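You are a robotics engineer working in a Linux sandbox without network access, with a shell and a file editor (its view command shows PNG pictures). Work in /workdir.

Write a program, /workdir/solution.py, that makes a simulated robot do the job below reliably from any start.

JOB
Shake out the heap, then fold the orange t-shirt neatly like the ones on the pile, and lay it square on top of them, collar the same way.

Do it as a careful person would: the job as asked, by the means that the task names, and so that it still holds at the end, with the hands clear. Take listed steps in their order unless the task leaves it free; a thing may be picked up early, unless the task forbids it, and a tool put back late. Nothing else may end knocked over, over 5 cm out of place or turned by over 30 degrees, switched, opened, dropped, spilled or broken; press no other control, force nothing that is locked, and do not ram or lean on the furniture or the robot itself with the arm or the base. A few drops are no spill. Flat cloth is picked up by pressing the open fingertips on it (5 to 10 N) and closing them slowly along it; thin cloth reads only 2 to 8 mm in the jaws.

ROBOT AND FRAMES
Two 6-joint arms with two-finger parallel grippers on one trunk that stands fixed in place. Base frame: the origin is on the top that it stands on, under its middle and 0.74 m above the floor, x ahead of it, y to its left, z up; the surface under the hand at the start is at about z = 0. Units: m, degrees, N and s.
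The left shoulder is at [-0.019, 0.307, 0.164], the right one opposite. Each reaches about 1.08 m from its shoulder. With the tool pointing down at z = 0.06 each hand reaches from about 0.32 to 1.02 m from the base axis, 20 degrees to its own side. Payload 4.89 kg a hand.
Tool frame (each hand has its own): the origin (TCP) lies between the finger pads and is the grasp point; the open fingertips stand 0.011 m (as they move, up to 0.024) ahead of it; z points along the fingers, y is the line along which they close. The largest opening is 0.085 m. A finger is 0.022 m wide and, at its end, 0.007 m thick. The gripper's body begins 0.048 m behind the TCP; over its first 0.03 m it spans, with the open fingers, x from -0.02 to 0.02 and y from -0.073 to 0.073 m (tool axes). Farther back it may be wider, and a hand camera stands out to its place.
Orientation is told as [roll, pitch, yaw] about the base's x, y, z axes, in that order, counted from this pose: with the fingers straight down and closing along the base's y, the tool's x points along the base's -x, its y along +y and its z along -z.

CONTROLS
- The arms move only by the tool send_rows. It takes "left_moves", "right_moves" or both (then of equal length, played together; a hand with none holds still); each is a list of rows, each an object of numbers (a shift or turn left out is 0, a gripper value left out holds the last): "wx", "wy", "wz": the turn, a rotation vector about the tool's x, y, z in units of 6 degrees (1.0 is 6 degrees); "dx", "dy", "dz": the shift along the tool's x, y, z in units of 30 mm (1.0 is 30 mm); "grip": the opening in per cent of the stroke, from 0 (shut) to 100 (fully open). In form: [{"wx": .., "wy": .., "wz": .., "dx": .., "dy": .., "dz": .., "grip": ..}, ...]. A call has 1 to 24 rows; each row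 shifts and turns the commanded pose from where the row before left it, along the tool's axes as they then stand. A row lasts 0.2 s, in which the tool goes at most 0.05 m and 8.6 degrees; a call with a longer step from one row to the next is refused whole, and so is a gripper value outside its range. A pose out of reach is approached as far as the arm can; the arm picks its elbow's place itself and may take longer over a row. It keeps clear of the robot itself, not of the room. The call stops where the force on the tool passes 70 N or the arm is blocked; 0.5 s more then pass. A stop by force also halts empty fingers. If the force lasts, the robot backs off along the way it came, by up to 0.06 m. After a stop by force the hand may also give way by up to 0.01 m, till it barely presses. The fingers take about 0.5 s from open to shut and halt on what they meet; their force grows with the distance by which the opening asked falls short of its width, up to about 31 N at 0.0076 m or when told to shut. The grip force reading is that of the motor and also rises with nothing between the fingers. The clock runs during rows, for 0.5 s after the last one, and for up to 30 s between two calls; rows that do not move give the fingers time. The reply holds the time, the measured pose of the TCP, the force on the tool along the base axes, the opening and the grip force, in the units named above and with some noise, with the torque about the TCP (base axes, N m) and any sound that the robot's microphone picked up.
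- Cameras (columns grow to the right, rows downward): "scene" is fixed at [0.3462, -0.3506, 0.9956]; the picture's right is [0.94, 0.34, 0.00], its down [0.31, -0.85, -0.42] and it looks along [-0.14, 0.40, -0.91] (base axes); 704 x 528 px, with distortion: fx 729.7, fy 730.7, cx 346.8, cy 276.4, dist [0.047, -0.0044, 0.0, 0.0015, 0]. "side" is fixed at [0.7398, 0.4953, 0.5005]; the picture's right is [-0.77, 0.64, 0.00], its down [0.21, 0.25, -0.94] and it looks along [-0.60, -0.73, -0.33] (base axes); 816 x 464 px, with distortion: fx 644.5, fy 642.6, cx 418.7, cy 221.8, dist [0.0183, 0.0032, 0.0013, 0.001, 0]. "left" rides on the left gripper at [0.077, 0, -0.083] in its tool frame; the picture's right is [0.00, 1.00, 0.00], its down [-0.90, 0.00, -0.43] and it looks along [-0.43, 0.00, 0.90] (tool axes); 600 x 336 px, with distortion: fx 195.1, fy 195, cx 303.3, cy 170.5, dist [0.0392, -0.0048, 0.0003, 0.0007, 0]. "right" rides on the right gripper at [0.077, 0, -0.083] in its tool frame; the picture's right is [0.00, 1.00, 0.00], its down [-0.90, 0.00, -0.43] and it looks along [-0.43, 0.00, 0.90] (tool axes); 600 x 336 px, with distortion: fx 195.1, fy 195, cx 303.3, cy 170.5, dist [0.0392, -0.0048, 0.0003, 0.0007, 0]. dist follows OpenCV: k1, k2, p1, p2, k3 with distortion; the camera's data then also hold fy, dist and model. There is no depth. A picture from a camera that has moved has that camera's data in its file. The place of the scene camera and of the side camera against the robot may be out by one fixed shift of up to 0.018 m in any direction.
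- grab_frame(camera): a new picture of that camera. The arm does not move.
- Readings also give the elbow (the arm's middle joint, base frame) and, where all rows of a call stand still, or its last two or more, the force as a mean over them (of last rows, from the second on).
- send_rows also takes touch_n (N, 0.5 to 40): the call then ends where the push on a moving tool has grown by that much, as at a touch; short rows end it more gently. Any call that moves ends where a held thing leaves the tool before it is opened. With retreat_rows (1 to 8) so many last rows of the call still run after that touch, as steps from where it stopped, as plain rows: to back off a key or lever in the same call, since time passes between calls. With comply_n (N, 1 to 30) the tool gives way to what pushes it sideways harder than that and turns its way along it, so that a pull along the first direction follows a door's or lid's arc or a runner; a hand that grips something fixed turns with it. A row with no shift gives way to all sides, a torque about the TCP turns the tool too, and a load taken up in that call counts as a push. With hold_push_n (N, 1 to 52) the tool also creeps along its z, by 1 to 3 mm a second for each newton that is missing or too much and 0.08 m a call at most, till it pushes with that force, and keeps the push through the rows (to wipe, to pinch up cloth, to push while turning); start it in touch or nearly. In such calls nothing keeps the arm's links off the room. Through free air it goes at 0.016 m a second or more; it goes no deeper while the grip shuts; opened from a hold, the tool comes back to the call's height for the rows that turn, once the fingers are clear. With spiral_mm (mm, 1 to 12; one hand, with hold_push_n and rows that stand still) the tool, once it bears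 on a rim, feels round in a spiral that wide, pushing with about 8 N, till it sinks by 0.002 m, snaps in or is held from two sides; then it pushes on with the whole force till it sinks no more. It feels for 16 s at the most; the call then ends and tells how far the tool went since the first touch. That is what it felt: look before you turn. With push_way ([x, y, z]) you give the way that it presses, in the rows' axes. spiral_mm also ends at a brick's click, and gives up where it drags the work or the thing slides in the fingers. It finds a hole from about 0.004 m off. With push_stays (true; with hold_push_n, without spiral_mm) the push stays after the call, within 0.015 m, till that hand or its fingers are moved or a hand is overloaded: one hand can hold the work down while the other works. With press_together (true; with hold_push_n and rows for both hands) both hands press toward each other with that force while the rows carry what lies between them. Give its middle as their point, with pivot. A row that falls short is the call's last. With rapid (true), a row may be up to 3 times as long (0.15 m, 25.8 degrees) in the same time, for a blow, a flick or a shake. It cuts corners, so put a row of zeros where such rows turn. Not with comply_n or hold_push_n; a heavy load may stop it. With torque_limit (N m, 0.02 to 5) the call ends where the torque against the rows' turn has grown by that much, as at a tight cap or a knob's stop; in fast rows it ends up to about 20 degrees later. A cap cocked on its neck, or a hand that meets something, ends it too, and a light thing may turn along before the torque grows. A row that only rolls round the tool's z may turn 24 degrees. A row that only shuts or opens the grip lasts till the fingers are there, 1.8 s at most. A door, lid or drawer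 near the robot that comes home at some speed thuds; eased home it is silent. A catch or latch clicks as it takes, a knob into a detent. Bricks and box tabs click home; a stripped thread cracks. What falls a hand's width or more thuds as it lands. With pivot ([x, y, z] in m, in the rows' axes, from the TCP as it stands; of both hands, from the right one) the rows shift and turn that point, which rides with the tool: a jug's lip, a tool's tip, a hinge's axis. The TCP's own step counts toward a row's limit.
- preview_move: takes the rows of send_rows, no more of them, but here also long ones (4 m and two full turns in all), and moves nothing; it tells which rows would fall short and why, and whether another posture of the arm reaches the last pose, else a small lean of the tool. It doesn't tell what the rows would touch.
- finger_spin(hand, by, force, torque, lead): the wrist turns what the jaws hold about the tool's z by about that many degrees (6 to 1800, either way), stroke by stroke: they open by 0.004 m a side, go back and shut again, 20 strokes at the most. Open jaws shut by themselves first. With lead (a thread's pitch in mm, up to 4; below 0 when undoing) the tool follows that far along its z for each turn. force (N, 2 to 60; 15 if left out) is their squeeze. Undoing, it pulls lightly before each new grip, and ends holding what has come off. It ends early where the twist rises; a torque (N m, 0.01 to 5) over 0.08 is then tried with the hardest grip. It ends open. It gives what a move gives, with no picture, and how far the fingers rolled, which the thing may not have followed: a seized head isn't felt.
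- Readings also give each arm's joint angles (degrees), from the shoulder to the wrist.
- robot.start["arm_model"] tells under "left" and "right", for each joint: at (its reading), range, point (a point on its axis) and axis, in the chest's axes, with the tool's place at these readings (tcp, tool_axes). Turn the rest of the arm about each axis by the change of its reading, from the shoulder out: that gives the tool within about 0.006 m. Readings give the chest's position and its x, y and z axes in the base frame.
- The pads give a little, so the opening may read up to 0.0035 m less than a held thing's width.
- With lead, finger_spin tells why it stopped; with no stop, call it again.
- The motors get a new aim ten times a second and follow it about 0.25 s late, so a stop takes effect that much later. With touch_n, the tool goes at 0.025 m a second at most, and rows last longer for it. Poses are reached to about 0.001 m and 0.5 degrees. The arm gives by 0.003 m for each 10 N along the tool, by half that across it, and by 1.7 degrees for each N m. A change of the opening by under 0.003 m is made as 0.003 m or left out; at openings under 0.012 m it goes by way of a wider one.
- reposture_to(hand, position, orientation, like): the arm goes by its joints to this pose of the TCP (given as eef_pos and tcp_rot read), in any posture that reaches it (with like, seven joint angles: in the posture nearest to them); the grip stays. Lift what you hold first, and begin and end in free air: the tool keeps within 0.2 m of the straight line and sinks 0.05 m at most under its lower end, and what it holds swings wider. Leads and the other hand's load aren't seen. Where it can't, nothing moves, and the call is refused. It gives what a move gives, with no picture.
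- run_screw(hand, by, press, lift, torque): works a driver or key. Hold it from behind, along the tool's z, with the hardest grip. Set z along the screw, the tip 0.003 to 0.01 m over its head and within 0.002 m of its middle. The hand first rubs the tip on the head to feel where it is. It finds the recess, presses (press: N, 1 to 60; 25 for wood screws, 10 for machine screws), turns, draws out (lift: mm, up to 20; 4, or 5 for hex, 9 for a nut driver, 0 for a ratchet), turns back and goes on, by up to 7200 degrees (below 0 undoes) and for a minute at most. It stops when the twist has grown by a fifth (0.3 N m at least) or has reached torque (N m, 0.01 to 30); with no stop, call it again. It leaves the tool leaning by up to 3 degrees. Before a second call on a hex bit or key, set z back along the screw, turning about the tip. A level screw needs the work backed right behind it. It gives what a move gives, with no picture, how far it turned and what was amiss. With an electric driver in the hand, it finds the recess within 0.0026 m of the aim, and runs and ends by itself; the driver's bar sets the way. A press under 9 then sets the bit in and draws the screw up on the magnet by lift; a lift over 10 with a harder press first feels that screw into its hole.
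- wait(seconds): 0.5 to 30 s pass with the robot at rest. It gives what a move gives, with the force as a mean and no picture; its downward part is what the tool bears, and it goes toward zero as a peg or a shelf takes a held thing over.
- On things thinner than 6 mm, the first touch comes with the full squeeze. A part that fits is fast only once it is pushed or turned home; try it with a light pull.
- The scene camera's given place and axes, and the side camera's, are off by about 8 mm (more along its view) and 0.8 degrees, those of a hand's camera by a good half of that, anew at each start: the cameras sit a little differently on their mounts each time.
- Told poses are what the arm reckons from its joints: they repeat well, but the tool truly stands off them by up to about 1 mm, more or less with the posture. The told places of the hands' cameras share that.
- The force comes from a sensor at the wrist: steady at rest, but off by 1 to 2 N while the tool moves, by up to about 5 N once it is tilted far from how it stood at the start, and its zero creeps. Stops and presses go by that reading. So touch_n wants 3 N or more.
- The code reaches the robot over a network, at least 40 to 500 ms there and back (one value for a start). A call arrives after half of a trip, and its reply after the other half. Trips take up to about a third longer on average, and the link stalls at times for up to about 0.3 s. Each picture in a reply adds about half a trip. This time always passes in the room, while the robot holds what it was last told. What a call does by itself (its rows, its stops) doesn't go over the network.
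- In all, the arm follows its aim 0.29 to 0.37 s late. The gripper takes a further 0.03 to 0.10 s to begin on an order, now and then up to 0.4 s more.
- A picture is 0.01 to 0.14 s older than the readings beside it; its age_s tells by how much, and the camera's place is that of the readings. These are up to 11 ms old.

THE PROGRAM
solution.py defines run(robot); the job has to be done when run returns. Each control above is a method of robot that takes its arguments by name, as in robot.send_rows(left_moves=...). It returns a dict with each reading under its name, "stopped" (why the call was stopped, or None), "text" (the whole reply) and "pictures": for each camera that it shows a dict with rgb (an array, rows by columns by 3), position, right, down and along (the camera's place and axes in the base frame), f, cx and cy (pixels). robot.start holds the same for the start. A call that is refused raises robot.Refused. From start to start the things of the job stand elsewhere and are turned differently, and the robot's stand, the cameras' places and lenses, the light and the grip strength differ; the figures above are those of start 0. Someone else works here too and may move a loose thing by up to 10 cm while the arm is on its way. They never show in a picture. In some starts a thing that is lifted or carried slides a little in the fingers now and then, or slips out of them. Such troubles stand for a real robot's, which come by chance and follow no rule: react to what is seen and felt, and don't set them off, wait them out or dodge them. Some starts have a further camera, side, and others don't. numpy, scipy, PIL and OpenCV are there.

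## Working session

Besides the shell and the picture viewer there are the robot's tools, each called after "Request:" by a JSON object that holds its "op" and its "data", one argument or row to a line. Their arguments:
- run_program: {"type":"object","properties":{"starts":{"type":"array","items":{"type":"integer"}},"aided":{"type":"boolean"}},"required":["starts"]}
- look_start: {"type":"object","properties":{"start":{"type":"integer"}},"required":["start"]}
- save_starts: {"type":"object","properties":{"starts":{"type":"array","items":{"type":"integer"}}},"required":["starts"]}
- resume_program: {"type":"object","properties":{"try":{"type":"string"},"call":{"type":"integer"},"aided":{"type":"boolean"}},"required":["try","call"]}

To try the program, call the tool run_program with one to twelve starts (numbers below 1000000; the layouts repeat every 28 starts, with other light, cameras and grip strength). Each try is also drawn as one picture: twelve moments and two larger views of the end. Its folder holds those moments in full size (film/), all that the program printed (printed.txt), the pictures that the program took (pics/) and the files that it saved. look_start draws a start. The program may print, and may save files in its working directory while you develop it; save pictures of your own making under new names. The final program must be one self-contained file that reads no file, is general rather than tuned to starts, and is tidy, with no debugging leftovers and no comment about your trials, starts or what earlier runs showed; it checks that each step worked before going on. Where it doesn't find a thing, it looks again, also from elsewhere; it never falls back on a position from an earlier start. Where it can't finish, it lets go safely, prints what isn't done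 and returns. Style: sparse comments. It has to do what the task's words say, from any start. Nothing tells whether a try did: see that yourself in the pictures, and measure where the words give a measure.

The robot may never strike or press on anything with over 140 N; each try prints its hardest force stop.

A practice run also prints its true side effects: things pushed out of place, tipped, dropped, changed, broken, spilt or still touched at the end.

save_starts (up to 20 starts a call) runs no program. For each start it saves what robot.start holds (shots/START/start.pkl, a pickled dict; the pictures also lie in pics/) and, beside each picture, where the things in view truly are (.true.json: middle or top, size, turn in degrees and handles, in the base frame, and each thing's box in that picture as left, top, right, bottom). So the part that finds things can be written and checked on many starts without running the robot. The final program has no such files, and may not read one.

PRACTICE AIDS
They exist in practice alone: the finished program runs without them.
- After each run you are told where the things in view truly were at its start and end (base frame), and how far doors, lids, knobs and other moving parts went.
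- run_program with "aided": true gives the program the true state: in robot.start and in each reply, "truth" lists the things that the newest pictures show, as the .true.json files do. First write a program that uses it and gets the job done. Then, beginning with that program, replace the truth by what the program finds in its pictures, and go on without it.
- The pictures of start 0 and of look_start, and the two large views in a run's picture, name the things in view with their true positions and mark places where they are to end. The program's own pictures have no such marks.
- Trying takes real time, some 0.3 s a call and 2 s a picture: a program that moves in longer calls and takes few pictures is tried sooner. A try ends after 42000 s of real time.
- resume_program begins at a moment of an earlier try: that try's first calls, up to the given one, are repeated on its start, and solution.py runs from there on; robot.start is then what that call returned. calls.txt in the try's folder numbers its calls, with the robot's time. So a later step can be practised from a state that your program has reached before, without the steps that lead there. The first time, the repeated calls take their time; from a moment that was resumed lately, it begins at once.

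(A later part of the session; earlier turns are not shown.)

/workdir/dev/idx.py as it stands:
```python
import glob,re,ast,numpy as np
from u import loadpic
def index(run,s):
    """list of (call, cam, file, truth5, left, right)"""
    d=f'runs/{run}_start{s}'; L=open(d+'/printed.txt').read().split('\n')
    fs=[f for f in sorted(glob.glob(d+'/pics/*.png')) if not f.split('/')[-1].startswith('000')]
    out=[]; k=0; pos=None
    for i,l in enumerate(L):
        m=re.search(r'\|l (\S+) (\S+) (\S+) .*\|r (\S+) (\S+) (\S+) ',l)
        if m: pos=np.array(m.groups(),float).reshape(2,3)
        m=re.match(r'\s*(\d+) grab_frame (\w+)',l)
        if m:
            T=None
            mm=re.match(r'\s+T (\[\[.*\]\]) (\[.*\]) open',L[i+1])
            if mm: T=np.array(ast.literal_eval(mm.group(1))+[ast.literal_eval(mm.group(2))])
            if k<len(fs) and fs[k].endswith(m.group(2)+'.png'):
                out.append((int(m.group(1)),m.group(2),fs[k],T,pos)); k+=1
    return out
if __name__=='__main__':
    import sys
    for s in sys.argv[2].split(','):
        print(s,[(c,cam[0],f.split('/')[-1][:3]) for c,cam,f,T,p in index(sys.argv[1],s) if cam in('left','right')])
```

```bash
cd /workdir; cat dev/p_job.py
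```

```text
# ------------------------------------------------------------------- the job

BODY = 0.235    # half the width of the shirt's body
P = dict(fold=0.19, near=0.19, far=0.2, collar=0.27, line=0.14, end=0.02, jaw=0.055, push=7, rows=5, drop=0.03, hang=0.262,
         over=0.0, low=0.014, shake=1, bow=0.015, edge=0.0, turn=65)


class Job:
    def __init__(self, robot):
        self.rig = Hands(robot)
        self.pile = None

    def chart(self, pic, z=0.004):
        """A picture on the table's plane, without the pile and without what lies past the edge."""
        chart = Chart(pic, z)
        eye = at(pic["position"])
        corners = self.pile(*np.array([[1, 1, -1, -1], [1, -1, 1, -1]]) * (self.size[:, None] / 2 + 0.015))
        outline = np.vstack([corners, eye + (corners - eye) * pic["position"][2] / (pic["position"][2] - self.top)])
        hidden = np.zeros(GRID.shape[:2], np.uint8)
        cv2.fillConvexPoly(hidden, cv2.convexHull(((outline[:, :2] - GRID[0, 0]) / CELL)[:, ::-1].astype(np.int32)), 1)
        free = (hidden == 0) & (self.table.local(GRID)[0] < self.edge)
        chart.cloth, chart.seen, chart.bare = chart.cloth & free, chart.seen & free, chart.bare & free
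        return chart

    def shirt(self, charts, region=True):
        found = patches(merged(charts)[0] & region)
        if not found:
            raise Failed("the shirt is not in view")
        return found[0]

    # -- finding the things

    def survey(self):
        rig = self.rig
        for place in ((0.36, 0.2, 0.45), (0.46, 0.25, 0.55), (0.3, 0.3, 0.6)):
            spots = {h: np.array(place) * [1, rig.arm[h].side, 1] for h in HANDS}
            yaws = {h: bearing(spots[h] - rig.arm[h].base) for h in HANDS}
            rig.travel({h: (spots[h], spin(heading(yaws[h] - 90), -10) @ down(yaws[h])) for h in HANDS})
            pics = [rig.photo(h) for h in HANDS]
            contrast, normal, self.edge = table_edge([Chart(pic, 0.0) for pic in pics])
            found = patches(merged([Chart(pic, 0.03) for pic in pics])[0], 0.015)
            if contrast > 0.006 and len(found) >= 2:
                break
        else:
            raise Failed("the table's edge, the pile and the heap were not all found")
        pile, self.heap = (at(GRID[patch].mean(0)) for patch in found[:2])
        self.side = 1 if np.cross(pile, normal)[2] > 0 else -1
        self.near = "right" if self.side > 0 else "left"
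        self.table = Frame((0, 0), bearing(normal), self.side)
        self.middle = self.table(self.edge - 0.245, -0.235)
        rig.park(OTHER[self.near])
        self.gauge(pile)

    def outline(self, pic):
        chart = Chart(pic, self.top)
        for patch in patches(chart.cloth, 0.05):
            misfit, frame, length, width = fit_folded(chart.cloth, chart.bare, patch)
            contrast, mark = find_print(chart, patch, frame.angle + np.arange(-4, 5, 2))
            if misfit < 0.006 and contrast > 0.1:
                return frame, np.array([length, width]), mark
        raise Failed("the pile was not recognised")

    def gauge(self, place):
        """Measure the pile from three sides, which also gives its height and the camera's own error."""
        rig, hand = self.rig, self.near
        self.top = 0.03
        out = bearing(place - rig.arm[hand].base)
        first = rig.view(hand, place, out + self.side * np.array([90, 75, 60]))
        p, axes = rig.pose[hand]
        rig.travel({hand: (p - 0.16 * heading(out), axes)})
        second = rig.photo(hand)
        eyes = [at(pic["position"]) for pic in (first, second)]
        marks = [self.outline(pic)[2].origin for pic in (first, second)]
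        shrink = np.linalg.norm(eyes[0] - eyes[1]) ** 2 / ((eyes[0] - eyes[1]) @ (eyes[0] - marks[0] - eyes[1] + marks[1]))
        self.top = float(np.clip(first["position"][2] - shrink * (first["position"][2] - self.top), 0.015, 0.1))
        third = rig.view(hand, place, out - self.side * np.array([90, 75, 60]))
        error = self.outline(third)[0].origin - self.outline(first)[0].origin
        rig.bias[hand] = np.linalg.lstsq((axes - rig.pose[hand][1])[:2], error[:2], rcond=0.2)[0]
        self.note_pile(dict(third, position=third["position"] + rig.pose[hand][1] @ rig.bias[hand]))

    def note_pile(self, pic):
        self.pile, self.size, self.mark = self.outline(pic)
        self.held = 1 if self.pile.left @ self.pile.origin < 0 else -1

    # -- shaking out

    def take_heap(self, hand, merit=None):
        """Pinch the part of the shirt that sticks out most."""
        rig = self.rig
        rig.park(OTHER[hand])
        patch = self.shirt([self.chart(rig.view(hand, self.heap), 0.012)])
        self.heap = at(GRID[patch].mean(0))
        if merit is None:
            core = ndimage.distance_transform_edt(patch)
            merit = ndimage.distance_transform_edt(~morph(patch, cv2.MORPH_OPEN, min(0.065, 0.8 * CELL * core.max()))) * CELL
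        tip, out = extreme(patch, merit)
        rig.pinch({hand: (tip - 0.014 * out, out)}, 0.07)

    def take_tip(self, hand):
        """Let the shirt hang from one hand, trail it on the table, and pinch its end with the other."""
        rig, other = self.rig, OTHER[hand]
        way = Frame(self.middle, 55 * rig.arm[hand].side)
        rig.carry({hand: at(rig.tip(hand), 0.13)}, {hand: way(-0.02, 0, 0.82)}, speed=0.4)
        rig.shake((hand,))
        rig.carry({hand: way(-0.16, 0, 0.76)}, {hand: way(0.36, 0, 0.24)}, {hand: way(0.45, 0, 0.22)}, speed=0.3)
        chart = self.chart(rig.view(other, way(-0.1), avoid=capsules((way(-0.1), rig.tip(hand), 0.07))))
        tip, out = extreme(self.shirt([chart], way.box(-0.4, 0.4, -0.25, 0.25)), np.linalg.norm(GRID - rig.tip(hand)[:2], axis=2))
        rig.pinch({other: (tip - 0.018 * out, out)})

    def hem_corners(self, charts):
        """The near corners of the shirt as (left, right), if a straight hem runs between them."""
        patch = self.shirt(charts, Frame(self.middle, 0).box(-0.25, 0.12, -0.36, 0.36))
        x, y = GRID[..., 0], GRID[..., 1]
        left, right = (extreme(patch, side * y - x)[0] for side in (1, -1))
        hem = Frame((left + right) / 2, bearing(left - right) - 90)
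        half = np.linalg.norm(left - right) / 2
        filled = patch[hem.box(0.015, 0.07, -half, half)].mean() if half > 0.05 else 0
        straight = hem.local(GRID[patch])[0].min() > -0.045
        return (left, right) if 0.2 < half < 0.27 and abs(hem.angle) < 18 and filled > 0.85 and straight else None

    def spread(self):
        """From corner to corner, till the shirt hangs by its sleeves and its hem can be laid out."""
        rig, bench = self.rig, Frame(self.middle, 0)
        for _ in range(4):
            rig.lift(HANDS, 0.1)
            rig.bring(bench, min(rig.span()[1], 0.66), (0.05, 0.6), speed=0.35)
            width = rig.stretch() - 0.04
            rig.bring(bench, width, (0.05, 0.6))
            rig.shake(HANDS)
            rig.bring(bench, width, (-0.1, 0.535), (0.1, 0.345), (0.22, 0.305))
            charts = [self.chart(rig.photo(h)) for h in HANDS]
            if self.hem_corners(charts):
                rig.bring(bench, 0.3, (0.16, 0.18))
                rig.bring(bench, 0.26, (0.14, 0.08))
                return rig.release(HANDS, 0.06)
            region = bench.box(-0.25, 0.12, -0.36, 0.36)
            corner = extreme(self.shirt(charts, region), -GRID[..., 0])[0]
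            hand = min(HANDS, key=lambda h: np.linalg.norm(rig.tip(h) - corner))
            side = rig.arm[hand].side
            rig.carry({hand: bench(0.12, 0.17 * side, 0.08), OTHER[hand]: bench(0.22, -0.3 * side, 0.23)})
            rig.release((hand,), 0.06)
            patch = self.shirt([self.chart(rig.view(hand, bench(-0.05)))], region)
            tip, out = extreme(patch, -GRID @ unit([1, -0.25 * side]))
            rig.pinch({hand: (tip - 0.022 * out, out)})
        raise Failed("the shirt did not open out")

    def take_hem(self):
        rig = self.rig
        rig.park(self.near)
        corners = self.hem_corners([self.chart(rig.view(OTHER[self.near], self.middle - [0.05, 0, 0]))])
        if corners is None:
            raise Failed("the hem does not lie straight")
        hem = Frame(corners[1], bearing(corners[0] - corners[1]) - 90)
        rig.pinch({"left": (corners[0] + 0.016 * hem.ahead - 0.022 * hem.left, hem.ahead),
                   "right": (hem(0.016, 0.022), hem.ahead)})

    def lay_flat(self):
        """Lay the shirt out from its hem, collar first, and let the hem hang over the table's edge."""
        rig, edge = self.rig, self.edge
        beside = -self.table.local(self.pile(*np.array([[1, 1, -1, -1], [1, -1, 1, -1]]) * self.size[:, None] / 2))[1].max()
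        lane = Frame(self.table(0, -np.clip(beside - 0.265, 0.17, 0.235)), self.table.angle)
        width = min(rig.span()[1], 0.43) - 0.005
        rig.lift(HANDS, 0.1)
        rig.bring(lane, width, (0.22, 0.73), speed=0.35)
        rig.shake(HANDS)
        rig.settle()
        land = max(edge - 0.41, 0.075)
        tuck = land - (edge - 0.41)
        rig.bring(lane, width, (land, 0.7), (land - 0.01, 0.63 - tuck), (land + 0.24, 0.42 - tuck), (edge + 0.2, 0.1))
        rig.settle()
        rig.floor = -0.2
        rig.bring(lane, width, (edge + 0.1, P["drop"]), speed=0.2)
        rig.release(HANDS, 0.05, 0.15 - P["drop"])
        rig.floor = 0.0
        rig.park(OTHER[self.near])
        return lane, self.chart(rig.view(self.near, lane(edge - 0.17)))

    # -- folding

    def read_flat(self, lane, chart):
        """The frame in the middle of the line for the half fold, looking to the hem; None without the print."""
        contrast, mark = find_print(chart, lane.box(0.05, self.edge - 0.1, -0.08, 0.08), lane.angle + np.arange(-12, 13, 2))
        if contrast < 0.11:
            return None
        along = np.arange(0.09, 0.24, 0.008)
        left, right = (line_fit(along, 0.15 + border(chart, mark(along, 0.15 * side + 0 * along), side * mark.left, 0.15)) for side in (1, -1))
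        print("flat", round(contrast, 2), mark.origin, mark.angle, left, right)
        sides = [(side, line[0] + line[1] * P["fold"], line[1]) for side, line in ((1, left), (-1, right)) if line and abs(line[1]) < 0.25]
        shift = np.mean([0] + [side * (b - BODY) for side, b, _ in sides if abs(b - BODY) < 0.03])
        turn = np.mean([0, 0] + [side * slope for side, _, slope in sides])
        return Frame(mark(P["fold"], shift), mark.angle + np.degrees(turn))

    def bench(self):
        """Where the half-folded shirt fits best between mast, pile, arms and table edge."""
        angle = self.table.angle + (self.side * P["turn"] if self.held == self.side else 180)
        base = self.rig.arm[self.near].base

        def margin(frame):
            a, b = frame.local((0.025, 0))
            ends = np.abs(self.pile.local(frame(np.zeros(9), np.linspace(-BODY, BODY, 9)))) - self.size[:, None] / 2
            return min(np.hypot(max(a - 0.37, 0), max(abs(b) - BODY, 0)) - 0.06,
                       np.linalg.norm(np.maximum(ends, 0), axis=0).min() - 0.02,
                       min(self.edge - self.table.local(frame(0.02, side * 0.17))[0] for side in (1, -1)),
                       (self.edge + 0.07 - max(self.table.local(frame(0.3, side * BODY))[0] for side in (1, -1))) / 2,
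                       min(np.linalg.norm((frame(0, side * P["near"]) - base)[:2]) for side in (1, -1)) - 0.265)

        return max((Frame((x, y), angle) for x in np.arange(0.25, 0.55, 0.01) for y in np.arange(-0.3, 0.3, 0.01)), key=margin)

    def halve(self, crease):
        """Lift the shirt by the line of its half fold and lay it down with the collar half on top."""
        rig, bench = self.rig, self.bench()
        reach = {h: rig.arm[h].side * (P["near"] if h == self.near else P["far"]) for h in HANDS}
        width, middle = reach["left"] - reach["right"], sum(reach.values()) / 2
        lane = Frame(bench(0, -middle), bench.angle + 180)
        hang = P["fold"] + 0.16

        def fold():
            rig.bring(rig.span()[0], width, (-0.01, 0.08), (-0.05, hang + 0.08), speed=0.3, square=False)
            rig.settle()
            rig.bring(lane, width, (-0.2, hang + 0.1), speed=0.3, square=False)
            rig.shake(HANDS, P["shake"], 0.08)
            rig.bring(lane, width, (-hang - 0.01, hang + 0.04), square=False)
            rig.settle()
            rig.bring(lane, width, (-hang + 0.02, hang - 0.01), (-0.2, 0.22), (-0.09, 0.11), (-0.012, 0.012), speed=0.2, square=False)

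        rig.pinch({h: (crease(0, reach[h]), crease.ahead) for h in HANDS}, play=10, then=fold)
        fold()
        rig.release(HANDS, 0.04)
        return bench

    def read_half(self, bench):
        """The frame in the middle of the folded end, looking to the collar."""
        chart = self.chart(self.rig.view(self.near, bench(0.17, 0.03 * self.held)), 0.006)
        contrast, mark = find_print(chart, bench.box(0.1, 0.27, -0.08, 0.08), bench.angle + np.arange(-12, 13, 2))
        across = np.arange(-0.16, 0.161, 0.01)
        end = line_fit(across, 0.08 + border(chart, mark(-0.08 + 0 * across, across), -mark.ahead, 0.2))
        print("half", round(contrast, 2), mark.origin, mark.angle, end)
        if contrast < 0.11 or end is None:
            raise Failed("the half fold did not come out flat")
        return Frame(mark(-end[0]), mark.angle + np.degrees(end[1])), end[0]

    def stack(self, half):
        """Lift the shirt by the line of one side fold; laying it on the pile folds both sides under."""
        rig, held = self.rig, self.held
        spots = {h: half(P["collar"] if rig.arm[h].side == held else P["end"], held * P["line"]) for h in HANDS}
        width = P["collar"] - P["end"]
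        spare = (self.size[0] - P["fold"] - 0.165) / 2
        lane = Frame(self.pile(spare - self.size[0] / 2 + P["end"] + width / 2, -held * self.size[1] / 2), self.pile.angle - 90 * held)
        top, hang = self.top, P["hang"]

        def within_reach(h):
            ahead = np.arange(P["over"], -0.12, -0.002)
            far = np.linalg.norm((lane(ahead, width / 2 * rig.arm[h].side + 0 * ahead) - rig.arm[h].base)[:, :2], axis=1)
            return ahead[(far < 1.065).argmax()]

        turn = {h: within_reach(h) for h in HANDS}
        print("turn", turn)

        def place(where):
            return {h: lane(where(turn[h])[0], width / 2 * rig.arm[h].side, top + where(turn[h])[1]) for h in HANDS}

        def fold():
            here = rig.span()[0]
            rig.bring(here, width, (0.02, 0.1), (0.08, 0.56), speed=0.3, square=False)
            rig.shake(HANDS, P["shake"], 0.06)
            rig.settle()
            rig.bring(lane, width, (-0.24, top + 0.53), speed=0.24, square=False)
            rig.pause(2)
            rig.settle()
            rig.carry(place(lambda a: (a - 0.21, hang + a + 0.21)), place(lambda a: (a, hang + a)), speed=0.16, square=False)
            rig.settle()
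            end = -self.size[1] + 0.012 - P["edge"]
            legs = [place(lambda a: (a + t * (end - a), (hang + a) * (1 - t) + P["low"] * t + P["bow"] * bow))
                    for t, bow in ((0.2, -0.7), (0.5, 0.5), (0.8, 1), (1, 0))]
            rig.carry(*legs, speed=0.12, square=False)
            rig.settle()

        rig.pinch({h: (spots[h], half.left) for h in HANDS}, P["jaw"], play=10, then=fold, push=P["push"], rows=P["rows"])
        fold()
        rig.release(HANDS, 0.04, 0.12)

    def run(self):
        rig = self.rig
        self.survey()
        self.take_heap("left")
        self.take_tip("left")
        self.spread()
        self.take_hem()
        crease = self.read_flat(*self.lay_flat())
        bench = self.halve(crease)
        rig.park(OTHER[self.near])
        self.note_pile(rig.view(self.near, self.pile.origin))
        half, _ = self.read_half(bench)
        self.stack(half)
        rig.park(OTHER[self.near])
        rig.view(self.near, self.pile.origin)
```

```bash
cd /workdir; cat dev/d1.py dev/dbg.py dev/mock.py dev/mk.sh dev/fin.py dev/show.py; ls runs | tail -30
```

```text
VAR={1:{},2:dict(drop=-.08,collar=.30),5:dict(jaw=.04),6:dict(jaw=.07,push=10),7:dict(near=.14,shake=0),9:dict(collar=.245,rows=8),12:dict(over=.015,bow=0),
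 13:dict(jaw=.03,push=10,drop=-.08),14:dict(bow=.03,shake=2),17:dict(collar=.30,fold=.18),21:dict(low=.025,hang=.25),4:{}}
def truth_pile(robot):
    return max([t for t in robot.start['truth'] if t['name'].startswith('folded')],key=lambda t:t['centre'][2])
class MockJob(Job):
    def survey(s):
        import json,glob
        L=s.L; tr=max([t for f in glob.glob(f'/workdir/shots/{L}/pics/*.true.json') for t in json.load(open(f))['things'] if t['name'][0]=='f'],key=lambda t:t['centre'][2])
        s.tp=Frame(tr['centre'],tr['yaw']+90); s.heap=at(s.spy.tr['centre']); s.edge=.5 if L in(2,3,10,15,26) else .45
        s.side=-1 if L==4 else 1; s.near='right' if s.side>0 else 'left'; s.table=Frame((0,0),45*s.side,s.side); s.middle=s.table(s.edge-.245,-.235)
        s.rig.park(OTHER[s.near]); s.gauge(s.tp.origin); s.top=.04; s.rig.bias[s.near]*=0; s.n=0
    def outline(s,pic): return s.tp,np.array([.347,.28]),s.tp
    def chart(s,pic,z=0): return None
    def shirt(s,c,region=True):
        import inspect; who=inspect.stack()[1].function
        if who=='take_heap': p=at(s.spy.tr['own_corners'][2]); q=s.heap
        elif who=='take_tip': p=Frame(s.middle,55)(-.2); q=s.middle
        else: p=s.middle+[-.07,-.12,0]; q=p+[.1,.04,0]
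        f=Frame(p,bearing(q-p)); a,b=f.local(GRID); return (a>0)&(a<.12)&(abs(b)<a*.5)|(np.hypot(a-.15,b)<.09)
    def hem_corners(s,c):
        s.n+=1
        return None if s.n==1 else (s.middle+[-.03,.24,0],s.middle+[-.055,-.23,0])
    def read_flat(s,lane,chart): return Frame(lane(s.edge-.05),lane.angle)
    def read_half(s,bench): s.rig.view(s.near,bench(.17,.03*s.held)); print('bench',bench.origin,bench.angle); return bench,.19
def run(robot):
    import pickle,traceback,inspect
    out=_sys.stdout
    if not MOCK: _sys.stdout=open('log.txt','w')
    L=layout(robot); spy=Spy(robot); P.update(VAR.get(L,{})); print('layout',L,VAR.get(L))
    job=(MockJob if MOCK else Job)(spy); job.L=L; job.spy=spy; rig=job.rig; meta=[]; msg='ok'
    if MOCK: rig.stretch=lambda: (rig.send(),.7 if job.n==0 else .6)[1]
    photo=rig.photo
    def logged(h):
        pic=photo(h); meta.append(dict({k:v for k,v in pic.items() if k!='rgb'},call=spy.n,cam=h,truth=spy.tr,who=[f.function for f in inspect.stack()[1:4]])); return pic
    rig.photo=logged
    read=rig._read
    def watched(reply):
        read(reply); names=[f.function for f in inspect.stack()]
        if not MOCK and {'halve','stack'}&set(names) and 'view' not in names and (rig.holds('left') or rig.holds('right')) and rig.tip('left')[2]>.02 and 'pinch' not in names:
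            for c in ('side','scene'):
                if c in robot.start['pictures']: spy.grab_frame(camera=c)
    rig._read=watched
    for name in ('survey','take_heap','take_tip','spread','take_hem','lay_flat','halve','read_half','stack'):
        def wrap(f,name=name):
            def g(*a,**k):
                print('==',name,flush=True); r=f(*a,**k)
                if name=='survey':
                    print('edge',job.table.angle,job.edge,'top',job.top,'bias',rig.bias[job.near],'pile',job.pile.origin,job.pile.angle,job.size,'mark',job.pile.local(job.mark.origin),[t for t in robot.start.get('truth',[]) if t['name'][0]=='f'])
                return r
            return g
        setattr(job,name,wrap(getattr(job,name)))
    try: job.run()
    except Exception as e:
        traceback.print_exc(file=_sys.stdout); msg='FAILED %r %s'%(e,[f.name for f in traceback.extract_tb(e.__traceback__) if f.name!='g'][2:4])
        if MOCK: print(msg)
    if not MOCK:
        for c in ('side','scene'):
            if c in robot.start['pictures']: q=spy.grab_frame(camera=c)
        print('END',q.get('truth'))
        pickle.dump(dict(meta=meta,pile=job.pile and (job.pile.origin,job.pile.angle,job.size,job.top),end=q.get('truth')),open('meta.pkl','wb'))
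        _sys.stdout.close(); _sys.stdout=out; print(L,msg)

import time as _time, sys as _sys
class Spy:
    def __init__(s,r): s.r=r; s.start=r.start; s.Refused=r.Refused; s.t0=_time.time(); s.n=0; s.last=r.start; s.tr=None; s._truth(r.start,False)
    def _truth(s,q,show=True):
        for t in q.get('truth') or []:
            if t['name'].startswith('orange'):
                s.tr=t
                if show: print('      T',t['own_corners'],t['neck'],'open',t['lies_open'],'top',t['top_z'])
    def __getattr__(s,name):
        def f(**kw):
            q=getattr(s.r,name)(**kw); s.n+=1
            if 'time_s' in q:
                s.last=q
                n=len(kw.get('left_moves') or kw.get('right_moves') or [])
                print('%3d %s%d%s t=%.1f r=%.0f'%(s.n,name[:4],n,''.join(' '+k[:5] for k in kw if 'moves' not in k),q['time_s'],_time.time()-s.t0),q['stopped'] or '',*['|%s %.3f %.3f %.3f F%.1f,%.1f,%.1f o%.1f'%(h[0],*q[h+'_eef_pos'],*q[h+'_wrist_force'],1000*q[h+'_opening']) for h in HANDS],flush=True)
                ex=[l for l in q['text'].split('\n') if l and not l.startswith(('time_s','left','right','chest'))]
                if ex: print('      X',ex)
                s._truth(q,False)
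            else:
                print('%3d %s %s'%(s.n,name,kw.get('camera','')),flush=True); s._truth(q,kw.get('camera')!='side')
            return q
        return f
def layout(robot):
    p=robot.start['pictures']['scene']['position']
    return SCENES.get((round(float(p[0]),3),round(float(p[1]),3)))
SCENES= {(0.346, -0.351): 0, (0.103, 0.036): 1, (0.164, 0.147): 2, (0.252, 0.204): 3, (0.195, 0.125): 4, (0.154, -0.013): 5, (0.026, -0.054): 6, (0.112, -0.074): 7, (0.216, -0.228): 8, (-0.011, -0.061): 9, (0.293, -0.027): 10, (0.133, -0.217): 11, (0.113, -0.026): 12, (0.203, -0.27): 13, (0.073, 0.008): 14, (0.179, 0.087): 15, (0.068, -0.098): 16, (0.178, -0.18): 17, (0.079, 0.101): 18, (0.096, -0.004): 19, (0.178, -0.202): 20, (-0.046, 0.027): 21, (0.677, -0.298): 22, (-0.019, -0.132): 23, (0.209, -0.203): 24, (0.087, -0.16): 25, (0.122, 0.018): 26, (0.076, -0.147): 27}
import pickle,sys,numpy as np
from scipy.spatial.transform import Rotation
class Mock:
    class Refused(Exception): pass
    def __init__(s,i,G):
        s.start=pickle.load(open(f'/workdir/shots/{i}/start.pkl','rb')); s.G=G
        import json
        s.start['truth']=json.load(open(f'/workdir/shots/{i}/pics/000_scene.true.json'))['things']
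        s.arm={h:G['Arm'](s.start['arm_model'][h],np.array(s.start['chest position'])) for h in G['HANDS']}
        s.st=dict(s.start); s.st['text']=''
        s.hook=None
    def pose(s,h): return np.array(s.st[h+'_eef_pos']),Rotation.from_euler('xyz',s.st[h+'_tcp_rot'],degrees=True).as_matrix()@np.diag([-1.,1,-1])
    def send_rows(s,**kw):
        st=dict(s.st); k=3 if kw.get('rapid') else 1
        for h in ('left','right'):
            rows=kw.get(h+'_moves')
            if not rows: continue
            assert len(rows)<=24
            n=len(rows); p,R=s.pose(h)
            for r in rows:
                d=np.array([r.get(a,0) for a in('dx','dy','dz')])*.03; w=np.array([r.get(a,0) for a in('wx','wy','wz')])*6
                assert np.linalg.norm(d)<=.05*k and np.linalg.norm(w)<=8.6*k,(h,d,w,k)
                p=p+R@d; R=R@Rotation.from_rotvec(w,degrees=True).as_matrix()
                q=s.arm[h].solve(p,R,0); assert q is not None,(h,p)
                if 'grip' in r:
                    assert 0<=r['grip']<=100
                    st[h+'_opening']=max(r['grip']*.00085,.004)
            st[h+'_eef_pos']=list(p); st[h+'_tcp_rot']=list(Rotation.from_matrix(R@np.diag([-1.,1,-1])).as_euler('xyz',degrees=True)); st[h+'_joint angles']=list(np.insert(q,2,0))
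        st['time_s']+=n*.2+.9; s.st=st
        if s.hook: s.hook(s)
        return s.st
    def wait(s,seconds):
        s.st=dict(s.st); s.st['time_s']+=seconds+.4; return s.st
    def grab_frame(s,camera):
        s.st['time_s']+=.6
        p=dict(s.start['pictures'][camera])
        if camera in('left','right'):
            c,R=s.pose(camera); p['position']=c+R@[.077,0,-.083]; p['right']=R@[0,1,0]; p['down']=R@[-.903,0,-.4295]; p['along']=R@[-.4295,0,.903]
        return {'pictures':{camera:p},'truth':s.st['truth']}
if __name__=='__main__':
    G={}; exec(compile(open('/workdir/solution.py').read(),'solution.py','exec'),G)
    for i in sys.argv[1:]: G['run'](Mock(int(i),G))
#!/bin/bash
# mk.sh exp [mock starts]
cd /workdir; e=$1; shift
cat dev/p_kin.py dev/p_rig.py $(ls dev/p_see.py 2>/dev/null) dev/p_hand.py dev/p_job.py dev/dbg.py > solution.py; echo "MOCK=__import__('os').environ.get('MOCK')" >> solution.py; cat dev/$e.py >> solution.py
[ $# -gt 0 ] && MOCK=1 python3 dev/mock.py "$@"
exit 0
import sys,pickle,re,ast
from u import *
# fin.py run starts : final top view in the pile's true frame, with the pile's box and +-2.5cm
run=sys.argv[1]; ims=[]
for s in sys.argv[2].split(','):
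    d=f'runs/{run}_start{s}'; M=pickle.load(open(d+'/meta.pkl','rb'))
    m=M['meta'][-1]; f=sorted(glob.glob(d+f'/pics/*_{m["cam"]}.png'))[-1]; pic=dict(m,rgb=cv2.imread(f)[...,::-1].copy())
    tp=[t for t in (M['end'] or []) if t['name'][0]=='f']; sh=[t for t in (M['end'] or []) if t['name'][0]=='o']
    if tp: t=max(tp,key=lambda t:t['centre'][2]); c=np.array(t['centre']); ang=np.radians(t['yaw']+90)
    else: c=M['pile'][0]; ang=np.radians(M['pile'][1])
    A=np.array([np.cos(ang),np.sin(ang),0]); B=np.array([-A[1],A[0],0]); r=.001; n=240
    a,b=np.meshgrid(np.arange(n,-n,-1)*r,np.arange(n,-n,-1)*r,indexing='ij')
    Pt=c*[1,1,0]+a[...,None]*A+b[...,None]*B+[0,0,.055]; u,v=project(pic,Pt); im=cv2.remap(pic['rgb'],u.astype('f4'),v.astype('f4'),cv2.INTER_CUBIC)
    for g,col in((0,(0,255,0)),(25,(0,0,255)),(-25,(0,0,255))): cv2.rectangle(im,(n-143-g,n-186-g),(n+143+g,n+186+g),col,1)
    txt=s
    if sh:
        t=sh[0]; loc=lambda p:((np.array(p)-c)@A,(np.array(p)-c)@B)
        C=np.array([loc(p) for p in t['corners']]); print(s,'corners',np.round(C,3).tolist(),'neck',np.round(loc(t['neck']),3),'top',t['top_z'],'open',t['lies_open'],'own',np.round([loc(p) for p in t['own_corners']],3).tolist(),'pile est',np.round(loc(M['pile'][0]),3),round(M['pile'][1]-np.degrees(ang),1),np.round(M['pile'][2],3),round(M['pile'][3],3))
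        for p in list(C)+[loc(t['neck'])]: cv2.circle(im,(int(n-p[1]/r),int(n-p[0]/r)),3,(255,0,255),-1)
        for p in t['own_corners']: p=loc(p); cv2.circle(im,(int(n-p[1]/r),int(n-p[0]/r)),3,(255,255,255),1)
    cv2.putText(im,txt,(5,20),0,.7,(255,0,0),2); ims.append(im)
save('v/fin.jpg',tile(ims,4))
import sys
from u import *
# show.py out ncols scale files...
out,n,sc=sys.argv[1],int(sys.argv[2]),float(sys.argv[3]); ims=[]
for f in sys.argv[4:]:
    im=cv2.imread(f)[...,::-1]; k=sc*336/im.shape[0] if sc>0 else -sc
    im=cv2.resize(im,None,fx=k,fy=k,interpolation=cv2.INTER_AREA if k<1 else cv2.INTER_CUBIC)
    t=f.split('/'); cv2.putText(im,(t[1].split('_')[-1] if len(t)>2 else '')+' '+t[-1][:-4],(4,16),0,.5,(255,255,0),1); ims.append(im)
save('v/'+out+'.jpg',tile(ims,n))
002_start1
004_start1
005_start1
005_start2
005_start24
005_start5
006_start1
006_start11
006_start16
006_start2
006_start22
006_start24
006_start26
006_start5
006_start6
006_start7
006_start8
006_start9
007_start1
007_start12
007_start13
007_start14
007_start17
007_start2
007_start21
007_start4
007_start5
007_start6
007_start7
007_start9
```

```bash
cd /workdir; ls runs/007_start6 runs/007_start6/pics runs/007_start6/film; cat dev/u.py dev/stage.py dev/t1.py; cut -c1-230 runs/007_start6/log.txt | head -120
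```

```text
runs/007_start6:
calls.txt
film
film.png
log.txt
meta.pkl
pics
printed.txt
solution.py

runs/007_start6/film:
00_0s.png
01_6s.png
02_15s.png
03_26s.png
04_31s.png
05_36s.png
06_36s.png
07_47s.png
08_52s.png
09_58s.png
10_62s.png
11_62s.png

runs/007_start6/pics:
000_left.json
000_left.png
000_right.json
000_right.png
000_scene.json
000_scene.png
000_side.json
000_side.png
002_left.json
002_left.png
003_right.json
003_right.png
006_right.json
006_right.png
008_right.json
008_right.png
010_right.json
010_right.png
013_left.json
013_left.png
021_right.json
021_right.png
033_left.json
033_left.png
034_right.json
034_right.png
035_side.json
035_side.png
036_scene.json
036_scene.png
import pickle,json,numpy as np,cv2,glob,os
def project(p,P):
    P=np.asarray(P,float); d=P-np.asarray(p['position'])
    z=d@np.asarray(p['along']); zz=np.where(z>1e-3,z,1e-3)
    x=d@np.asarray(p['right'])/zz; y=d@np.asarray(p['down'])/zz
    k1,k2,p1,p2,k3=p['dist']; r2=x*x+y*y
    ok=(z>1e-3)&(r2<4.0)
    f=1+k1*r2+k2*r2*r2+k3*r2**3
    u=(x*f+2*p1*x*y+p2*(r2+2*x*x))*p['f']+p['cx']; v=(y*f+p1*(r2+2*y*y)+2*p2*x*y)*p['fy']+p['cy']
    return np.where(ok,u,-1e4),np.where(ok,v,-1e4)
def ortho(p,x0=-0.6,x1=1.1,y0=-1.0,y1=1.0,res=0.003,z=0):
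    xs=np.arange(x1,x0,-res); ys=np.arange(y1,y0,-res)
    X,Y=np.meshgrid(xs,ys,indexing='ij')
    u,v=project(p,np.stack([X,Y,X*0+z],-1))
    return cv2.remap(p['rgb'],u.astype('f4'),v.astype('f4'),cv2.INTER_LINEAR)
def grid(im,x0=-0.6,x1=1.1,y0=-1.0,y1=1.0,res=0.003):
    im=im.copy()
    for x in np.arange(-1,1.3,.2):
        r=int((x1-x)/res); cv2.line(im,(0,r),(im.shape[1],r),(0,200,0),1); cv2.putText(im,'%.1f'%x,(2,r-2),0,.4,(255,255,0))
    for y in np.arange(-1.2,1.3,.2):
        c=int((y1-y)/res); cv2.line(im,(c,0),(c,im.shape[0]),(0,200,0),1); cv2.putText(im,'%.1f'%y,(c+2,12),0,.4,(255,255,0))
    return im
def loadpic(f):
    p=json.load(open(f[:-4]+'.json')); p['rgb']=cv2.imread(f)[...,::-1].copy()
    for k in ['position','right','down','along','dist']: p[k]=np.array(p[k],float)
    return p
def save(f,im): cv2.imwrite(f,im[...,::-1])
def tile(ims,n):
    h=max(i.shape[0] for i in ims); w=max(i.shape[1] for i in ims)
    o=np.zeros((h*((len(ims)+n-1)//n),w*n,3),np.uint8)
    for k,i in enumerate(ims): o[k//n*h:k//n*h+i.shape[0],k%n*w:k%n*w+i.shape[1]]=i
    return o
import sys,glob,re,os
from u import *
# stage.py out run starts(comma) cam idx... : ortho views of the idx-th (from end if negative) picture of cam
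out,run,starts,cam=sys.argv[1:5]; idx=[int(i) for i in sys.argv[5:]]; ims=[]
for s in starts.split(','):
    fs=sorted(f for c in cam.split(',') for f in glob.glob(f'runs/{run}_start{s}/pics/*_{c}.png'))
    for i in idx:
        try: f=fs[i]
        except IndexError: ims.append(np.zeros((10,10,3),np.uint8)); continue
        a=dict(x0=-.05,x1=.85,y0=-.6,y1=.45,res=.0025)
        im=grid(ortho(loadpic(f),z=.005,**a),**a); cv2.putText(im,s+' '+os.path.basename(f)[:-4],(40,30),0,.6,(255,0,0),2); ims.append(im)
save('v/'+out+'.jpg',tile(ims,len(idx) if len(idx)>2 else 4))
import sys,time
from u import *
from idx import index
G={}; exec(open('dev/p_kin.py').read()+open('dev/p_rig.py').read()+open('dev/p_see.py').read(),G); globals().update({k:v for k,v in G.items() if k not in('project','__builtins__')})
def pretty(c):
    im=np.dstack([c.light]*3).clip(0,255).astype(np.uint8); im[c.cloth]=np.dstack([c.red,c.red*.5,c.red*0]).clip(0,255).astype(np.uint8)[c.cloth]; im[~c.seen]=im[~c.seen]//3+np.array([0,0,90],np.uint8)
    return np.ascontiguousarray(im[::-1,::-1])
def px(p): return (int(round(GRID.shape[1]-1-(p[1]+.9)/CELL)),int(round(GRID.shape[0]-1-(p[0]+.3)/CELL)))
if __name__=='__main__':
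  ims=[]
  for s in [1,2,5,6,7,8,9,11,16,22,24,26]:
    I=index('006',s); t=time.time()
    cs=[Chart(loadpic(I[k][2]),0) for k in (0,1)]+[Chart(loadpic(f'runs/006_start{s}/pics/000_scene.png'),0)]
    t1=time.time(); r=table_edge(cs[:2]); print(s,r[0],np.degrees(np.arctan2(r[1][1],r[1][0])),r[2],t1-t,time.time()-t1)
    if s in(1,6,9,26): ims+=[pretty(c) for c in cs]
  save('v/a.jpg',tile(ims,3))
layout 6 {'jaw': 0.07, 'push': 10}
== survey
  1 send5 rapid t=1.8 r=1  |l 0.360 0.200 0.450 F-0.2,0.0,0.0 o85.1 |r 0.360 -0.200 0.449 F-0.1,1.2,0.8 o85.1
  2 grab_frame left
      T [[0.28, -0.051, 0.004], [0.225, -0.144, 0.002], [0.188, 0.022, 0.012], [0.311, -0.116, 0.001]] [0.12, -0.178, 0.005] open 0.12 top 0.144
  3 grab_frame right
      T [[0.28, -0.051, 0.004], [0.225, -0.144, 0.002], [0.188, 0.022, 0.012], [0.311, -0.116, 0.001]] [0.12, -0.178, 0.005] open 0.12 top 0.144
  4 send8 rapid t=5.9 r=8  |l 0.420 0.500 0.380 F0.2,0.2,-0.5 o85.1 |r 0.531 -0.261 0.399 F0.8,-0.6,-0.4 o85.1
  5 grab_frame right
      T [[0.28, -0.051, 0.004], [0.225, -0.144, 0.002], [0.188, 0.022, 0.012], [0.311, -0.116, 0.001]] [0.12, -0.178, 0.005] open 0.12 top 0.144
  6 send2 rapid t=7.1 r=10  |l 0.420 0.500 0.380 F0.5,0.0,-0.6 o85.1 |r 0.375 -0.295 0.399 F0.9,-0.4,0.1 o85.1
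  7 grab_frame right
      T [[0.28, -0.051, 0.004], [0.225, -0.144, 0.002], [0.188, 0.022, 0.012], [0.311, -0.116, 0.001]] [0.12, -0.178, 0.005] open 0.12 top 0.144
  8 send10 rapid t=10.6 r=14  |l 0.420 0.500 0.380 F0.1,-0.2,-0.4 o85.1 |r 0.553 -0.366 0.399 F-1.0,1.3,-0.4 o85.1
  9 grab_frame right
      T [[0.28, -0.051, 0.004], [0.225, -0.144, 0.002], [0.188, 0.022, 0.012], [0.311, -0.116, 0.001]] [0.12, -0.178, 0.005] open 0.12 top 0.144
edge 44.5 0.456 top 0.03836634916761672 bias [0.00215173 0.00245823 0.00055853] pile [ 0.5467019  -0.30739234  0.        ] 34.47438416529923 [0.34729232 0.27079779] mark (np.float64(0.0077769614500846265), np.float64(0.00726642433
== take_heap
 10 send12 rapid t=14.8 r=19  |l 0.230 -0.165 0.400 F-0.2,-0.5,0.2 o85.1 |r 0.420 -0.500 0.380 F0.9,0.1,-0.6 o85.1
 11 grab_frame left
      T [[0.28, -0.051, 0.004], [0.225, -0.144, 0.002], [0.188, 0.022, 0.012], [0.311, -0.116, 0.001]] [0.12, -0.178, 0.005] open 0.12 top 0.144
 12 send7 rapid t=17.1 r=46  |l 0.176 0.002 0.022 F-0.3,-0.4,7.0 o71.0 |r 0.420 -0.500 0.380 F0.6,0.2,-0.4 o85.1
 13 send7 hold_ t=25.7 r=311  |l 0.175 0.002 0.031 F1.4,-0.4,6.7 o9.0 |r 0.420 -0.500 0.380 F0.4,0.0,-0.4 o85.1
== take_tip
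 14 send22 rapid t=31.1 r=429  |l 0.299 -0.025 0.826 F1.5,1.2,-1.5 o7.7 |r 0.420 -0.500 0.380 F1.0,0.2,-0.3 o85.1
 15 send23 rapid t=36.5 r=540  |l 0.578 0.347 0.240 F-0.4,-0.4,0.0 o7.0 |r 0.285 -0.057 0.398 F1.2,0.2,0.5 o85.1
 16 grab_frame right
      T [[0.292, -0.098, 0.009], [0.444, 0.004, 0.011], [0.566, 0.346, 0.23], [0.365, -0.117, 0.022]] [0.421, 0.203, 0.02] open 0.25 top 0.245
 17 send7 rapid t=38.9 r=595  |l 0.579 0.347 0.240 F-0.3,-0.7,-0.1 o7.0 |r 0.289 -0.069 0.026 F-0.5,-0.1,5.7 o55.7
 18 send7 hold_ t=46.7 r=811  |l 0.579 0.347 0.240 F-0.4,-0.5,0.0 o7.0 |r 0.290 -0.069 0.030 F1.0,1.0,7.1 o6.7
== spread
 19 send14 rapid t=50.4 r=903  |l 0.362 0.255 0.620 F-0.1,0.1,-1.1 o7.0 |r 0.363 -0.291 0.619 F-0.6,1.7,-2.2 o4.5
 20 send3 t=51.8 r=933  |l 0.362 0.273 0.620 F0.1,-0.3,-0.9 o7.0 |r 0.363 -0.308 0.618 F0.1,1.8,-1.4 o4.5
 21 send3 t=53.1 r=964  |l 0.362 0.290 0.620 F0.2,-0.9,-0.7 o7.0 |r 0.363 -0.326 0.619 F-0.1,1.6,-1.4 o4.5
 22 send3 t=54.5 r=994  |l 0.362 0.307 0.619 F0.3,-1.8,-1.3 o7.0 |r 0.363 -0.343 0.619 F0.2,2.2,-1.9 o4.5
 23 send12 rapid t=57.8 r=1067  |l 0.361 0.288 0.620 F-0.1,-0.2,-0.7 o7.0 |r 0.361 -0.327 0.618 F-0.1,0.9,-2.0 o4.5
 24 send13 t=61.2 r=1140  |l 0.535 0.286 0.324 F0.1,-0.9,-0.5 o7.0 |r 0.535 -0.325 0.326 F0.1,0.7,-0.6 o4.5
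 25 grab_frame left
      T [[0.537, -0.308, 0.299], [0.558, -0.169, 0.223], [0.532, 0.297, 0.311], [0.43, -0.163, 0.001]] [0.578, 0.154, 0.064] open 0.18 top 0.327
 26 grab_frame right
      T [[0.538, -0.308, 0.299], [0.558, -0.169, 0.223], [0.532, 0.297, 0.311], [0.43, -0.163, 0.001]] [0.577, 0.154, 0.06] open 0.18 top 0.327
Traceback (most recent call last):
  File "solution.py", line 1164, in run
    try: job.run()
         ~~~~~~~^^
  File "solution.py", line 1074, in run
    self.spread()
    ~~~~~~~~~~~^^
  File "solution.py", line 1158, in g
    print('==',name,flush=True); r=f(*a,**k)
                                   ~^^^^^^^^
  File "solution.py", line 919, in spread
    if self.hem_corners(charts):
       ~~~~~~~~~~~~~~~~^^^^^^^^
  File "solution.py", line 899, in hem_corners
    patch = self.shirt(charts, Frame(self.middle, 0).box(-0.25, 0.12, -0.36, 0.36))
  File "solution.py", line 815, in shirt
    raise Failed("the shirt is not in view")
<run_path>.Failed: the shirt is not in view
 27 grab_frame side
 28 grab_frame scene
      T [[0.538, -0.308, 0.299], [0.562, -0.168, 0.226], [0.532, 0.297, 0.311], [0.43, -0.163, 0.001]] [0.584, 0.155, 0.063] open 0.19 top 0.327
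END [{'name': 'orange t-shirt', 'centre': [0.533, -0.021, 0.172], 'corners': [[0.53, -0.346, 0.293], [0.537, -0.347, 0.305], [0.54, 0.311, 0.311], [0.528, 0.318, 0.291]], 'top_z': 0.327, 'own_corners': [[0.538, -0.308, 0.299], [0.
```

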